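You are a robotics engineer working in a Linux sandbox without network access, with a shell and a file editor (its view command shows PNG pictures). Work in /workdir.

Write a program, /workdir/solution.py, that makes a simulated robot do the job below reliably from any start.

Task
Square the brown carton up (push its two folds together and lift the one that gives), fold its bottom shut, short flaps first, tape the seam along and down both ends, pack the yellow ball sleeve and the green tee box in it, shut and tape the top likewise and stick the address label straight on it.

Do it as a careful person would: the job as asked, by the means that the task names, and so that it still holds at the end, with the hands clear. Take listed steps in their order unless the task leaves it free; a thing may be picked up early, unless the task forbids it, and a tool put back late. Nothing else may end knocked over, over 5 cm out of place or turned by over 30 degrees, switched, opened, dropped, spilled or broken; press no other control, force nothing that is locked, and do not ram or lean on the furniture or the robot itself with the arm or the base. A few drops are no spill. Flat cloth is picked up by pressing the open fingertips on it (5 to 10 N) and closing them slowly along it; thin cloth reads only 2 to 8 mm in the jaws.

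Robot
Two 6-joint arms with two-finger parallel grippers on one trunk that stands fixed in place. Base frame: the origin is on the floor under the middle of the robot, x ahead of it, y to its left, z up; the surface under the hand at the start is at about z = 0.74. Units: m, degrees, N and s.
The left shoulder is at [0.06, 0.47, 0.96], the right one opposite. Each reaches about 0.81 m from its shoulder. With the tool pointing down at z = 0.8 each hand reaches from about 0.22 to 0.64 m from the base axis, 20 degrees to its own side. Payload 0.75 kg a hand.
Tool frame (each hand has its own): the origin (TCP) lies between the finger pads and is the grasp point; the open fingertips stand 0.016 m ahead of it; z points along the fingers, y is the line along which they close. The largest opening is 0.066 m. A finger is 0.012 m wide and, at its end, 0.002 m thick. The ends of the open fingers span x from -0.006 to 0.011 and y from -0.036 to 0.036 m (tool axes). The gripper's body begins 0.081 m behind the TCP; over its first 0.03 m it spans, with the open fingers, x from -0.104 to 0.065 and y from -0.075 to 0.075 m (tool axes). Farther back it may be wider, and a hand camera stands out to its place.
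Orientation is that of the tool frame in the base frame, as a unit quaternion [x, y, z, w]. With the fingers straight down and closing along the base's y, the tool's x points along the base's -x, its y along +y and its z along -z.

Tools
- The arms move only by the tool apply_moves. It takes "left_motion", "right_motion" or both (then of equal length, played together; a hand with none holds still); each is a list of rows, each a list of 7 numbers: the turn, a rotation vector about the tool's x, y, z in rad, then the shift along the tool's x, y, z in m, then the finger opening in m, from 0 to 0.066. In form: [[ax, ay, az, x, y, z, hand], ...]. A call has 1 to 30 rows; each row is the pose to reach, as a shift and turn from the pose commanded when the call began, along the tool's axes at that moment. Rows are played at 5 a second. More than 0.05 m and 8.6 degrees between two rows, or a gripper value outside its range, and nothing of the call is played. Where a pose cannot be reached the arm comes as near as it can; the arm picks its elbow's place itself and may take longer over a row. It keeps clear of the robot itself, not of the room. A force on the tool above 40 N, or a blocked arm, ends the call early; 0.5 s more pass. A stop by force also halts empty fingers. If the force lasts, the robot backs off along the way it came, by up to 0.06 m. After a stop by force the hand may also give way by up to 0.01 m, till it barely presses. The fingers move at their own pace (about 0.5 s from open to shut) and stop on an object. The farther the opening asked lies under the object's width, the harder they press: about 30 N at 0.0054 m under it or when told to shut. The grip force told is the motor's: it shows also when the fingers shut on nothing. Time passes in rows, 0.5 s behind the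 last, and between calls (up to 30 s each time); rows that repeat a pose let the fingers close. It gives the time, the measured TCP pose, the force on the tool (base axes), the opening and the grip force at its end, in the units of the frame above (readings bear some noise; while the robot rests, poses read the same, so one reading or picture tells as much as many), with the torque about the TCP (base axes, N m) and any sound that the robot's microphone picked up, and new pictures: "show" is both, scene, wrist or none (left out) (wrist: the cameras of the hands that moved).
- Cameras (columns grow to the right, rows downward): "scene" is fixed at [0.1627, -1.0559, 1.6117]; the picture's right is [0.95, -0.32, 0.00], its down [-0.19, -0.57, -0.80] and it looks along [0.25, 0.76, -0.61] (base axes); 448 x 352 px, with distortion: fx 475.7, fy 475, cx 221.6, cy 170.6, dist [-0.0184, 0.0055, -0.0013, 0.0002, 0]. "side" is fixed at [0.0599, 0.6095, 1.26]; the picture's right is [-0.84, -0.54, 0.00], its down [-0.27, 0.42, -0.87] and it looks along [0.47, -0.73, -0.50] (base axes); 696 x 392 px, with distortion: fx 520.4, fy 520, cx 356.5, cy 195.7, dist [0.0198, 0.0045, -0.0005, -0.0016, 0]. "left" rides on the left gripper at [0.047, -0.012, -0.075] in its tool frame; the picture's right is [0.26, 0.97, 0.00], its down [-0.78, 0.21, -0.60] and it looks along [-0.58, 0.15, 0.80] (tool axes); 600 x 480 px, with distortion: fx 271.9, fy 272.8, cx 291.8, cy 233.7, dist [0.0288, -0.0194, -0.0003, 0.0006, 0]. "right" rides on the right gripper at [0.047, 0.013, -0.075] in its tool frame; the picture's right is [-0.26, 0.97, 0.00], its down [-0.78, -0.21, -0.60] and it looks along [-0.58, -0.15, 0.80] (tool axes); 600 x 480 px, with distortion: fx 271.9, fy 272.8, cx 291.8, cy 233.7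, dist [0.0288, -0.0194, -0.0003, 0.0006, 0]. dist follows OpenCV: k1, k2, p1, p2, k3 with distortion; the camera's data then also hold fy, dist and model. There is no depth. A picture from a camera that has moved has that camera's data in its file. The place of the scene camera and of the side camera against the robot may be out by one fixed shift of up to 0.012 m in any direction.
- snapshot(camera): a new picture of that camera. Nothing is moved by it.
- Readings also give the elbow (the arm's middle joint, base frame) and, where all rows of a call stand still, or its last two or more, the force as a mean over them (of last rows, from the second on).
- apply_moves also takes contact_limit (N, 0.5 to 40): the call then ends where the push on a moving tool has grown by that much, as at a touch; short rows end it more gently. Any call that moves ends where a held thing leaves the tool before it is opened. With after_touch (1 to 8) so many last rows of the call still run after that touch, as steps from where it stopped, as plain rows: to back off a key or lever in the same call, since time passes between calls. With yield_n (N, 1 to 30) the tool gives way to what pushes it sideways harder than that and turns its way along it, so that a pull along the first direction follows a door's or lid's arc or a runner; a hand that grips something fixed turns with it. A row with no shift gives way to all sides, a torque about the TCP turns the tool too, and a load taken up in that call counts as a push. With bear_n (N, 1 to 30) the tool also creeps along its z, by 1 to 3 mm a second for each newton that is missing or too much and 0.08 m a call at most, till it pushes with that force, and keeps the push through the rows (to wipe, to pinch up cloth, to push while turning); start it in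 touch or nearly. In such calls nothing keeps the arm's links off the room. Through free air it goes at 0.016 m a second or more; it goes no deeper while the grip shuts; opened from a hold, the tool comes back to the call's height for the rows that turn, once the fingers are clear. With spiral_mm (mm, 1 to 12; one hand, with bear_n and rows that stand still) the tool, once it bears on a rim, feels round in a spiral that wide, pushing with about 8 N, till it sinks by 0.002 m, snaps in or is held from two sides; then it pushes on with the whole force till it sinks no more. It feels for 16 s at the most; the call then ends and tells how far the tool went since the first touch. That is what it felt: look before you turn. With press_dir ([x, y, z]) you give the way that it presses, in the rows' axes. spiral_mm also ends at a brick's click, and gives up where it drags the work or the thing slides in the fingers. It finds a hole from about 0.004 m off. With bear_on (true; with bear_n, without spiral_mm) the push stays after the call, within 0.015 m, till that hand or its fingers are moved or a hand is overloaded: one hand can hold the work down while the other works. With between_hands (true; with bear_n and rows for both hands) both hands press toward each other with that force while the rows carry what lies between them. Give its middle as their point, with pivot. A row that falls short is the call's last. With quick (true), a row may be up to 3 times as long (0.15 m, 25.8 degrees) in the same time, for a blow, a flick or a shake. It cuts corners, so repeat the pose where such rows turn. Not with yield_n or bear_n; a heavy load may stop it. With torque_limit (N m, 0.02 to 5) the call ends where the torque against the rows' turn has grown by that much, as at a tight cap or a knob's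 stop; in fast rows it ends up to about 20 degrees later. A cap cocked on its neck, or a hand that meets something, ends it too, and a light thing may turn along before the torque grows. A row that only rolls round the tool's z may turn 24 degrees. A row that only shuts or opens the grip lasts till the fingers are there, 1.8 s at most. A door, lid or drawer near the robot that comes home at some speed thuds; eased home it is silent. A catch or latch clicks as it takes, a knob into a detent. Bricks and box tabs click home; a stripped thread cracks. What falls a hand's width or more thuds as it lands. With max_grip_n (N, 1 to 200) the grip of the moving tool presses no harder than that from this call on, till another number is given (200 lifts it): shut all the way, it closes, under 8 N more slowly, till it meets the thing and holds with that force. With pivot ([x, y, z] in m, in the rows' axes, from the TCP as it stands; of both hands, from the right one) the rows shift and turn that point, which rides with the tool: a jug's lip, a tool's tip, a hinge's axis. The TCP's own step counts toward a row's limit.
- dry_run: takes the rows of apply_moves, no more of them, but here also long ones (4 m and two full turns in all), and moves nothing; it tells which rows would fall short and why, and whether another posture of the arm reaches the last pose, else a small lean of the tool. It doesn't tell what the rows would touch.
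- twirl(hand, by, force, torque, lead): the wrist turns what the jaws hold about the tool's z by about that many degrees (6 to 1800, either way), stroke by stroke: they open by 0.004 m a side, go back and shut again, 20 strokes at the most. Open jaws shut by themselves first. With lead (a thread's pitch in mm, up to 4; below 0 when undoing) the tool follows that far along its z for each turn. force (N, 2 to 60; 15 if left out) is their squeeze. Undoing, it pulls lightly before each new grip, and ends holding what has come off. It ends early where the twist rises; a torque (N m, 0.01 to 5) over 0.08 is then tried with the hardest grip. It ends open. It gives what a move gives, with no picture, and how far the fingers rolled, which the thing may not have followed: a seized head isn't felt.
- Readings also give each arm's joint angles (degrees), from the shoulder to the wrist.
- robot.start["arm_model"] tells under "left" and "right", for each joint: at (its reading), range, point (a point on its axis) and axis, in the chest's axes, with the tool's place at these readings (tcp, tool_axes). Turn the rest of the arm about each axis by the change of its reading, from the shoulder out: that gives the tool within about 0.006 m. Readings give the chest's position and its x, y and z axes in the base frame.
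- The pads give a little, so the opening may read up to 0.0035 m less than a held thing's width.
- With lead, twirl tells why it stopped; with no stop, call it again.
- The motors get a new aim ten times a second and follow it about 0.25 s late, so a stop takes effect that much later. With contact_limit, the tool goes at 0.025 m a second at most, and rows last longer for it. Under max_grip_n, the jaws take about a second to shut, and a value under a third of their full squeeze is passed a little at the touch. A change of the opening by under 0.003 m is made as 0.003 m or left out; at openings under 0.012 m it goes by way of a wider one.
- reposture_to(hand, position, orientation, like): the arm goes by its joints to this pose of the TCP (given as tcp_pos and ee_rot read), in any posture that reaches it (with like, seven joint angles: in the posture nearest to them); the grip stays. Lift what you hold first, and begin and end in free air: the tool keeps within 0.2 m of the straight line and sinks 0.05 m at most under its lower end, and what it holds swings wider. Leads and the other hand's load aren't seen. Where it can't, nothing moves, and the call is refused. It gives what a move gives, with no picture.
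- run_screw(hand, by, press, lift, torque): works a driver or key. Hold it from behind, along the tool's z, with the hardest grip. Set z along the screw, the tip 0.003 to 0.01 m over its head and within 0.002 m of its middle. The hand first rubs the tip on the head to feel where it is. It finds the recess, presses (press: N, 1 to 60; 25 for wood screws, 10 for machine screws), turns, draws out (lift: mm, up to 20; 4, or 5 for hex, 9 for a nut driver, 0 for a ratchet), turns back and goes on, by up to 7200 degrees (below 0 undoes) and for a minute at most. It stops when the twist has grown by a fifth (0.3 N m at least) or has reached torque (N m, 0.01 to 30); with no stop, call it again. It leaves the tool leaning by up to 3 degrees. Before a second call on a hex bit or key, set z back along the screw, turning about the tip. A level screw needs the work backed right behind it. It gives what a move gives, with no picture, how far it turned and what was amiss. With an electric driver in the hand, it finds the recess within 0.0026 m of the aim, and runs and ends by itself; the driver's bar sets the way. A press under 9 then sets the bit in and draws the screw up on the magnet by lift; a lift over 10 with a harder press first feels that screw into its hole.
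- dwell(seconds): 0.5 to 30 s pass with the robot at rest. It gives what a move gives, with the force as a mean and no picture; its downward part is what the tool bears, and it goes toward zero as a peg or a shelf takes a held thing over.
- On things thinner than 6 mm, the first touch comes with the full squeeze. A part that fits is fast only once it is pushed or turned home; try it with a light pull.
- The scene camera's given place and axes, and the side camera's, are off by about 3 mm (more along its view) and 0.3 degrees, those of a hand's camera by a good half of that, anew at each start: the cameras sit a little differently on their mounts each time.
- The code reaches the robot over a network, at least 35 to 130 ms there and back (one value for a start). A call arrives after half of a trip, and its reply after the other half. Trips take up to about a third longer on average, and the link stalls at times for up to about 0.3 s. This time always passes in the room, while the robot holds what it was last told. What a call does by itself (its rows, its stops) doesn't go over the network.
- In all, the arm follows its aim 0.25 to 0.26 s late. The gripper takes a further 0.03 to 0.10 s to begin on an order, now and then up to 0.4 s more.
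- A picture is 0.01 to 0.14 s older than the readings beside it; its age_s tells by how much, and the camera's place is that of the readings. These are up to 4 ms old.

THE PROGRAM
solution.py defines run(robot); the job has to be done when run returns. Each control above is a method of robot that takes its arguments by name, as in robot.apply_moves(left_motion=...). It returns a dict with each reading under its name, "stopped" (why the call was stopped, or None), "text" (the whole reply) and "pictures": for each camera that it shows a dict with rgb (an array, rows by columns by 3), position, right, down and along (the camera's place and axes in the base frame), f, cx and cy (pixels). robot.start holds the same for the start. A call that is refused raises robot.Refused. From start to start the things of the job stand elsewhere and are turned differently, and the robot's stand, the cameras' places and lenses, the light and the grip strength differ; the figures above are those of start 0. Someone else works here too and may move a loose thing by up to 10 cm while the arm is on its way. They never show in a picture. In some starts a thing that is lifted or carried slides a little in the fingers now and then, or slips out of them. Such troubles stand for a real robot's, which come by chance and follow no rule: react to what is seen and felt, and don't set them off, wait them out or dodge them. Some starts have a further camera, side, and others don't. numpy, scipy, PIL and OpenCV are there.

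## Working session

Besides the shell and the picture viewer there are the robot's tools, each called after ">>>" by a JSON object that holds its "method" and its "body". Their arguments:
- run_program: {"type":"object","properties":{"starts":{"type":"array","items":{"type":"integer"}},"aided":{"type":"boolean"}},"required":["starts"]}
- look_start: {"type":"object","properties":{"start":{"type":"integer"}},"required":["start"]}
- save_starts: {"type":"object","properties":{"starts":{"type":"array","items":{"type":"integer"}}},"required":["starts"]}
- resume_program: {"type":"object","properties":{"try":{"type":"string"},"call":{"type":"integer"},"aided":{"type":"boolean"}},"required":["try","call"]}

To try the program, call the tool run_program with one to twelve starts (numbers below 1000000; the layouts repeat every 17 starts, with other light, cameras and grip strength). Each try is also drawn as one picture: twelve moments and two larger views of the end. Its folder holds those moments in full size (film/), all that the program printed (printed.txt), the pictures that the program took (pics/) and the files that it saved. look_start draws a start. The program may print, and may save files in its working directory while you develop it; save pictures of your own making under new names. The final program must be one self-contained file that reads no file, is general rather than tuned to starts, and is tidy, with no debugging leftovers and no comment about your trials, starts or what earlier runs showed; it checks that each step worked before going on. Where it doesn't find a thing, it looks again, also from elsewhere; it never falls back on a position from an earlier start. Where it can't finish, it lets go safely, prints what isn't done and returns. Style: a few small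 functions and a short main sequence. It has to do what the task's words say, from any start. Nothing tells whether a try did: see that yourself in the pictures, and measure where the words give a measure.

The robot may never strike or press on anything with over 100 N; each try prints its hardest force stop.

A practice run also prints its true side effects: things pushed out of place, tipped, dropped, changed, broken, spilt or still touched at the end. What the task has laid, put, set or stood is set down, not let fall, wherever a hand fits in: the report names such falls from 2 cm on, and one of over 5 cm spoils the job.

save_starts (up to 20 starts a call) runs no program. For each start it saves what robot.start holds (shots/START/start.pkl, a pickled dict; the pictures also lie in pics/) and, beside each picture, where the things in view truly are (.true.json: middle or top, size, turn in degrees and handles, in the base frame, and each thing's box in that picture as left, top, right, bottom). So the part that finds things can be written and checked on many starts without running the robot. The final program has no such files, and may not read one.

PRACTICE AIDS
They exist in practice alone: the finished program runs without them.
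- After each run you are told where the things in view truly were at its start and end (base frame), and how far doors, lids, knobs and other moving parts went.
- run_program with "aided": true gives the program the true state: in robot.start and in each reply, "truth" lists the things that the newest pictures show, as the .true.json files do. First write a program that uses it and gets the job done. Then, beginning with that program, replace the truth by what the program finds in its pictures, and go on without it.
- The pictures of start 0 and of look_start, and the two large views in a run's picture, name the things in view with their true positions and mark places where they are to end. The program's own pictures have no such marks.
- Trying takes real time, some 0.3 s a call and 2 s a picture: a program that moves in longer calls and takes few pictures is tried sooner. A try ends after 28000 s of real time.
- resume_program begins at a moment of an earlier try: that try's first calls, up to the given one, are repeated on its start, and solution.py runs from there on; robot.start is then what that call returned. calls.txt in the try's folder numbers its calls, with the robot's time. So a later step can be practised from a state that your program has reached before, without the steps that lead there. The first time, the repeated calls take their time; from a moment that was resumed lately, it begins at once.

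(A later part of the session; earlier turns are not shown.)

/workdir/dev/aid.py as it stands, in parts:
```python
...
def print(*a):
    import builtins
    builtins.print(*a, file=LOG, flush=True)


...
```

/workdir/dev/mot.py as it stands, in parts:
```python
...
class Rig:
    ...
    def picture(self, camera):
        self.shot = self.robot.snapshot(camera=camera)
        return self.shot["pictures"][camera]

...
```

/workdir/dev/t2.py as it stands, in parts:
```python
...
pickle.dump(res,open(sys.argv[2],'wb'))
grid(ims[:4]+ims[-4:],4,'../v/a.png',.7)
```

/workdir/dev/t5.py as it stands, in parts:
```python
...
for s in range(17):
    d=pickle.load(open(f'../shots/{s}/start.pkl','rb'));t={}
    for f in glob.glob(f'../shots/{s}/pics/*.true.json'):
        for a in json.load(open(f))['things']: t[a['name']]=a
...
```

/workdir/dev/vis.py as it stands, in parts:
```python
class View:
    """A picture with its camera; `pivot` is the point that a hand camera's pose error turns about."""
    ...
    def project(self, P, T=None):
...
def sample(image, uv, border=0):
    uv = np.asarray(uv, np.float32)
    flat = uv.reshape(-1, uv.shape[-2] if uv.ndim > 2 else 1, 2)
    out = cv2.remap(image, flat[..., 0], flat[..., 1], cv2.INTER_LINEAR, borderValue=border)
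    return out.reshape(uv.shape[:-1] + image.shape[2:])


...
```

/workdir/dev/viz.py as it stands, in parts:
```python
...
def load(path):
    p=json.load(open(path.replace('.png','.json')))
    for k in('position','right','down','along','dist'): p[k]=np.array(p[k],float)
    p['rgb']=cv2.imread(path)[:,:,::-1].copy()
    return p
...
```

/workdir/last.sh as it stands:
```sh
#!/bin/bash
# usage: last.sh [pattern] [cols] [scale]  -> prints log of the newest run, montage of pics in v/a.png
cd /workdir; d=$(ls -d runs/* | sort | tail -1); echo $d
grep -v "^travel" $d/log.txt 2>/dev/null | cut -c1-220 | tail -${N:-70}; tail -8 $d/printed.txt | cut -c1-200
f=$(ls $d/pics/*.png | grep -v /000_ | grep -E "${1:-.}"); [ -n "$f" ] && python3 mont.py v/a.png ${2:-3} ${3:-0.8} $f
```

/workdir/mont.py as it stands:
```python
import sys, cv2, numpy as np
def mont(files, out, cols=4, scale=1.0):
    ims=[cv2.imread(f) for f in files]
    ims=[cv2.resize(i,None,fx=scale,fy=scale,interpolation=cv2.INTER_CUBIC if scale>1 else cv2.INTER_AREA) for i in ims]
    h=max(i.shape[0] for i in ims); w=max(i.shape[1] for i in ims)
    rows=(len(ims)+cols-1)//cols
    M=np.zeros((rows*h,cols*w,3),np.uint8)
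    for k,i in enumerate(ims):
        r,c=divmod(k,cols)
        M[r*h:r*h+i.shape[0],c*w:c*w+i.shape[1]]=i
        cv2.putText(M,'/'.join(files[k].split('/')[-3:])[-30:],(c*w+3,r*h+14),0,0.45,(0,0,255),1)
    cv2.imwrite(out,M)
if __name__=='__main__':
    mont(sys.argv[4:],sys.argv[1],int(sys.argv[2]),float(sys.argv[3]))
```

>>> {"method": "resume_program", "body": {"try": "runs/060_start13", "call": 519, "aided": true}}

```text
start 13: the program crashed; ended at 728 s after 13 calls; force stops 0; side effects: mail balls is still touched; picture: runs/061_start13/film.png
truly, at the start (base frame, m): brown carton middle [0.48, -0.225, 0.742], turned -90.0 degrees; yellow ball sleeve middle [0.494, 0.112, 0.763], turned -171.0 degrees; brown carton inside top [0.435, -0.225, 0.818], turned -90.0 degrees; green tee box middle [0.455, -0.009, 0.755], turned 73.0 degrees; address label middle [0.601, 0.03, 0.815], turned -90.0 degrees; brown carton back bottom flap middle [0.391, -0.375, 0.751], turned to 0.0 degrees (shut 90.0, open 0.0); brown carton front bottom flap middle [0.391, -0.225, 0.742], turned to 0.0 degrees (shut 90.0, open 0.0); brown carton left bottom flap middle [0.395, -0.195, 0.748], turned to 0.0 degrees (shut 90.0, open 0.0); brown carton right bottom flap middle [0.395, -0.405, 0.744], turned to -0.0 degrees (shut 90.0, open 0.0); brown carton back wall middle [0.48, -0.375, 0.751], turned to 178.0 degrees (shut 90.0, open 0.0); brown carton left wall middle [0.48, -0.195, 0.748], turned to 2.0 degrees (shut 90.0, open 0.0); brown carton right wall middle [0.48, -0.405, 0.744], turned to 2.0 degrees (shut 90.0, open 0.0); brown carton back top flap middle [0.569, -0.375, 0.751], turned to 0.0 degrees (shut 90.0, open 0.0); brown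 carton left top flap middle [0.565, -0.195, 0.748], turned to 0.0 degrees (shut 90.0, open 0.0); brown carton front top flap middle [0.569, -0.225, 0.742], turned to 0.0 degrees (shut 90.0, open 0.0); brown carton right top flap middle [0.565, -0.405, 0.744], turned to -0.0 degrees (shut 90.0, open 0.0)
truly, at the end (base frame, m): brown carton middle [0.309, -0.029, 0.792], turned 92.0 degrees; yellow ball sleeve middle [0.345, 0.312, 0.854], turned 74.0 degrees; green tee box middle [0.345, 0.293, 0.755], turned 76.0 degrees; address label middle [0.601, 0.03, 0.815], turned -90.0 degrees; brown carton right top flap middle [0.382, 0.081, 0.877], turned to -0.7 degrees (shut 90.0, open 0.0); brown carton right wall middle [0.382, 0.08, 0.792], turned to 90.2 degrees (shut 90.0, open 0.0); brown carton right bottom flap middle [0.383, 0.042, 0.746], turned to 89.9 degrees (shut 90.0, open 0.0); brown carton front top flap middle [0.31, -0.029, 0.881], turned to 0.2 degrees (shut 90.0, open 0.0); brown carton front bottom flap middle [0.348, -0.028, 0.742], turned to 90.2 degrees (shut 90.0, open 0.0); brown carton back top flap middle [0.463, -0.024, 0.881], turned to -0.4 degrees (shut 90.0, open 0.0); brown carton back wall middle [0.463, -0.024, 0.792], turned to 89.8 degrees (shut 90.0, open 0.0); brown carton left top flap middle [0.39, -0.133, 0.877], turned to 1.1 degrees (shut 90.0, open 0.0); brown carton back bottom flap middle [0.425, -0.026, 0.742], turned to 90.2 degrees (shut 90.0, open 0.0); brown carton left wall middle [0.39, -0.133, 0.792], turned to 90.2 degrees (shut 90.0, open 0.0); label feeder middle [0.636, 0.03, 0.777], turned -90.0 degrees; red tape gun middle [0.524, -0.629, 0.769], turned 10.0 degrees
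truly, parts that move: brown carton back bottom flap turns from 90 (shut) to 0 (open) degrees: 0 at the start, 0 to 90.2 on the way, 90.2 at the end; brown carton front bottom flap turns from 90 (shut) to 0 (open) degrees: 0 at the start, 0 to 90.2 on the way, 90.2 at the end; brown carton left bottom flap turns from 90 (shut) to 0 (open) degrees: 0 at the start, 0 to 0 on the way, 0 at the end; brown carton right bottom flap turns from 90 (shut) to 0 (open) degrees: -0 at the start, -0 to 89.9 on the way, 89.9 at the end; brown carton back wall turns from 90 (shut) to 0 (open) degrees: 178 at the start, 89.8 to 178 on the way, 89.8 at the end; brown carton left wall turns from 90 (shut) to 0 (open) degrees: 2 at the start, 2 to 90.2 on the way, 90.2 at the end; brown carton right wall turns from 90 (shut) to 0 (open) degrees: 2 at the start, 2 to 90.2 on the way, 90.2 at the end; brown carton back top flap turns from 90 (shut) to 0 (open) degrees: 0 at the start, -0.4 to 0 on the way, -0.4 at the end
Traceback (most recent call last):
  File "solution.py", line 1220, in run
    pack(r, le, box, "green tee box", TEES, -0.023, 0, 12)
    ~~~~^^^^^^^^^^^^^^^^^^^^^^^^^^^^^^^^^^^^^^^^^^^^^^^^^^
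  File "solution.py", line 1203, in pack
    yaw, = arm.begin(way, [(50,), (-50,)] if size[0] > 0.1 else [(0,)])
           ~~~~~~~~~^^^^^^^^^^^^^^^^^^^^^^^^^^^^^^^^^^^^^^^^^^^^^^^^^^^
  File "solution.py", line 525, in begin
    option, q = self.choose(make, list(options), **rules)
                ~~~~~~~~~~~^^^^^^^^^^^^^^^^^^^^^^^^^^^^^^
  File "solution.py", line 464, in choose
    raise Failed(f"the {self.side} hand cannot reach {make(*options[0])[-1][:3, 3].round(3)}")
<run_path>.Failed: the left hand cannot reach [ 0.45  -0.049  0.811]
```

```bash
cd /workdir && ./last.sh "side|left" 5 0.38 | sed "s/| bot.*| top/top/; s/{'name': '[a-z ]*', //; s/'size': [^]]*], //" | cut -c1-170
```

```text
runs/061_start13
 t=711 walls 90.2 90.2 top    1   -1    1    0 [0.329, -0.029, 0.792] 92.0 90
choose left [180] cost 0.08 room 75 [  24.   12.  123.   28.   46. -103.]
 l pos [0.356 0.264 0.782] err [14. -3. 13.] [-1. -3. -0.] F [-0.  0. 24.] w 0.0509 q [  24.   22.  124.   37.   34. -115.]
'centre': [0.345, 0.293, 0.755], 'yaw': 76.0, 'tilt': 0, 'foot_top_z': [0.74, 0.77]}
    yaw, = arm.begin(way, [(50,), (-50,)] if size[0] > 0.1 else [(0,)])
           ~~~~~~~~~^^^^^^^^^^^^^^^^^^^^^^^^^^^^^^^^^^^^^^^^^^^^^^^^^^^
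  File "solution.py", line 525, in begin
    option, q = self.choose(make, list(options), **rules)
                ~~~~~~~~~~~^^^^^^^^^^^^^^^^^^^^^^^^^^^^^^
  File "solution.py", line 464, in choose
    raise Failed(f"the {self.side} hand cannot reach {make(*options[0])[-1][:3, 3].round(3)}")
<run_path>.Failed: the left hand cannot reach [ 0.45  -0.049  0.811]
```

View /workdir/v/a.png

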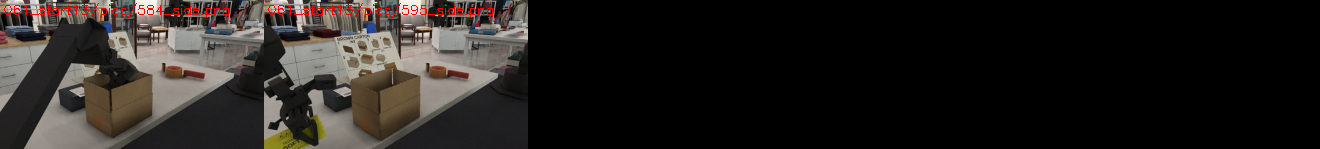

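```bash
cd /workdir/dev; cat > t8.py <<'E'
exec(open('kin.py').read()+open('vis.py').read())
import pickle, json, glob
ims=[]
for s in range(17):
    st=pickle.load(open(f'../shots/{s}/start.pkl','rb'))
    tr={}
    for f in glob.glob(f'../shots/{s}/pics/*.true.json'):
        d=json.load(open(f)); d=d if isinstance(d,list) else d.get('things', d)
        for t in d: tr[t['name']]=t
    g=lambda n:(("%4d %4d %4d"%(tr[n]['centre'][0]*1000,tr[n]['centre'][1]*1000,tr[n]['yaw'])) if n in tr else "   -    -    -")
    print("%2d"%s,'side' if 'side' in st['pictures'] else '    ','| box',g('brown carton'),'| slv',g('yellow ball sleeve'),'| tee',g('green tee box'),'| fdr',g('label feeder'),'| lbl',g('address label'),'| gun',g('red tape gun'))
    v=View(st['pictures']['scene'])
    xs=np.arange(1.0,0.1,-0.005); ys=np.arange(0.75,-0.85,-0.005)
    P=np.stack(np.broadcast_arrays(xs[:,None],ys[None,:],0.74),-1)
    im=sample(v.rgb,v.project(P)).copy()
    for y in np.arange(-0.6,0.7,0.2): cv2.line(im,(int((0.75-y)/0.005),0),(int((0.75-y)/0.005),180),(0,0,255) if abs(y)>.01 else (255,0,0),1)
    for x in (0.2,0.4,0.6,0.8): cv2.line(im,(0,int((1-x)/0.005)),(320,int((1-x)/0.005)),(0,0,255),1)
    cv2.putText(im,str(s),(2,14),0,0.5,(255,255,0),1); ims.append(im)
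ims+= [ims[0]*0]*3
cv2.imwrite('../v/a.png',np.vstack([np.hstack(ims[i:i+4]) for i in range(0,20,4)])[...,::-1])
print([k for k in tr if 'carton' not in k], tr['address label'], tr.get('label feeder'))
E
python3 t8.py
```

```text
 0 side | box  458 -162  -77 | slv  391  181  102 | tee  393   55    9 | fdr    -    -    - | lbl  525   99 -116 | gun    -    -    -
 1 side | box  398 -217  -58 | slv  407    9  156 | tee  398  155  121 | fdr  590   33  -75 | lbl  556   24  -75 | gun  435 -581   14
 2 side | box  462 -100 -105 | slv  345  113  105 | tee  462   95   88 | fdr  558  265  -89 | lbl  522  264  -89 | gun    -    -    -
 3 side | box  513 -203  -71 | slv  392   49  103 | tee  508   63   39 | fdr    -    -    - | lbl  613   77  -98 | gun    -    -    -
 4 side | box  461 -156 -123 | slv  330  104  106 | tee  466  112   16 | fdr    -    -    - | lbl  589   95  -63 | gun    -    -    -
 5 side | box  482 -173  -90 | slv  285  143 -111 | tee  378   68   93 | fdr  524   19  -87 | lbl  489   18  -87 | gun    -    -    -
 6 side | box  478 -213 -112 | slv  314   39  -45 | tee  459   28   68 | fdr    -    -    - | lbl  562   -1  -99 | gun    -    -    -
 7 side | box  456 -105 -114 | slv  322  142   96 | tee  432  183   52 | fdr    -    -    - | lbl  567  150 -108 | gun    -    -    -
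 8 side | box  400 -174  -71 | slv  339   72  125 | tee  491  137 -112 | fdr  659   38 -103 | lbl  624   46 -103 | gun    -    -    -
 9 side | box  431 -163  -44 | slv  385   72   43 | tee  450  198 -152 | fdr  568   51 -113 | lbl  536   65 -113 | gun    -    -    -
10 side | box  440 -148  -81 | slv  368  134   90 | tee  479  145  175 | fdr  620  148  -73 | lbl  586  138  -73 | gun    -    -    -
11 side | box  453  -85 -107 | slv  318   71   82 | tee  419  137  -20 | fdr  564  146 -100 | lbl  529  152 -100 | gun    -    -    -
12 side | box    -    -    - | slv  369   38 -115 | tee  491   74 -166 | fdr    -    -    - | lbl  601   80  -90 | gun    -    -    -
13 side | box  480 -225  -90 | slv  494  112 -171 | tee  455   -9   73 | fdr    -    -    - | lbl  601   30  -90 | gun    -    -    -
14 side | box  502 -132 -110 | slv  363  241   85 | tee  470   51  -20 | fdr    -    -    - | lbl  628   82  -66 | gun    -    -    -
15 side | box  524 -236  -68 | slv  484  138  -47 | tee  446  -11   65 | fdr    -    -    - | lbl  628   60  -93 | gun  562 -633    0
16 side | box  383 -335  -61 | slv  389   79 -120 | tee  513 -139   81 | fdr    -    -    - | lbl  604  -99  -81 | gun    -    -    -
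['yellow ball sleeve', 'green tee box', 'address label'] {'name': 'address label', 'centre': [0.604, -0.099, 0.815], 'size': [0.06, 0.095, 0.0], 'yaw': -81.0, 'tilt': 0, 'foot_top_z': [0.814, 0.816]} None
```

View /workdir/v/a.png

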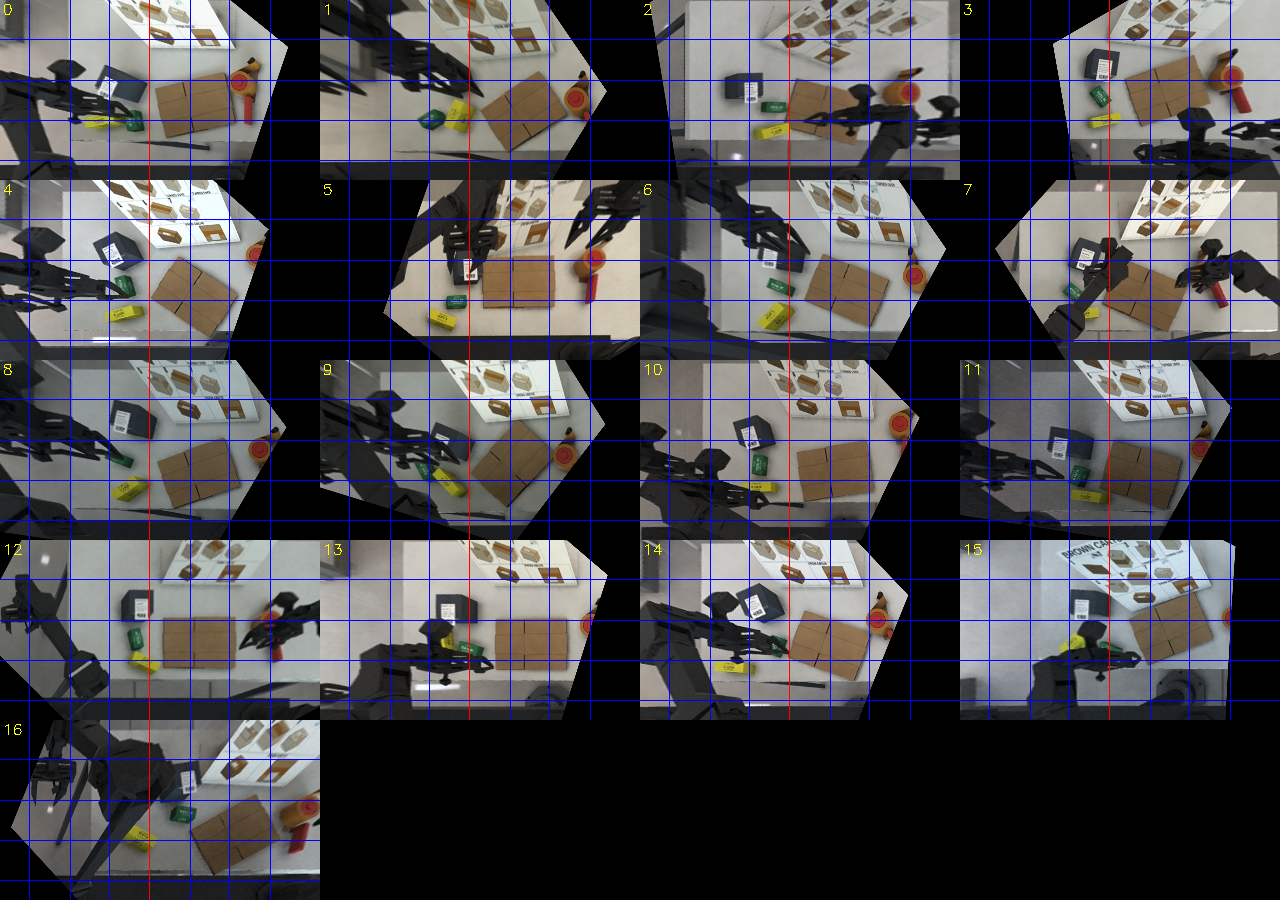

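```bash
cd /workdir; ls; ls dev; wc -l dev/*.py
```

```text
__pycache__
dev
last.sh
mont.py
pics
runs
sc.py
shots
solution.py
start0
v
aid.py
box.py
build.sh
c13.pkl
dbg.py
e1.py
e2.py
e3.py
e4.py
e5.py
fold.py
gun.py
hack.py
kin.py
mock.py
mot.py
old_back.py
old_fold.py
old_hold.py
pack.py
standup.py
t0.py
t1.py
t2.py
t3.py
t4.py
t5.py
t6.py
t7.py
t8.py
vis.py
viz.py
  108 dev/aid.py
   30 dev/box.py
   16 dev/dbg.py
   20 dev/e1.py
   47 dev/e2.py
   13 dev/e3.py
   15 dev/e4.py
   23 dev/e5.py
  144 dev/fold.py
  162 dev/gun.py
  136 dev/hack.py
  106 dev/kin.py
   31 dev/mock.py
  331 dev/mot.py
   32 dev/old_back.py
   70 dev/old_fold.py
   38 dev/old_hold.py
   38 dev/pack.py
   22 dev/standup.py
    6 dev/t0.py
   19 dev/t1.py
   20 dev/t2.py
   47 dev/t3.py
   32 dev/t4.py
   26 dev/t5.py
   22 dev/t6.py
   27 dev/t7.py
   21 dev/t8.py
  156 dev/vis.py
   23 dev/viz.py
 1781 total
```

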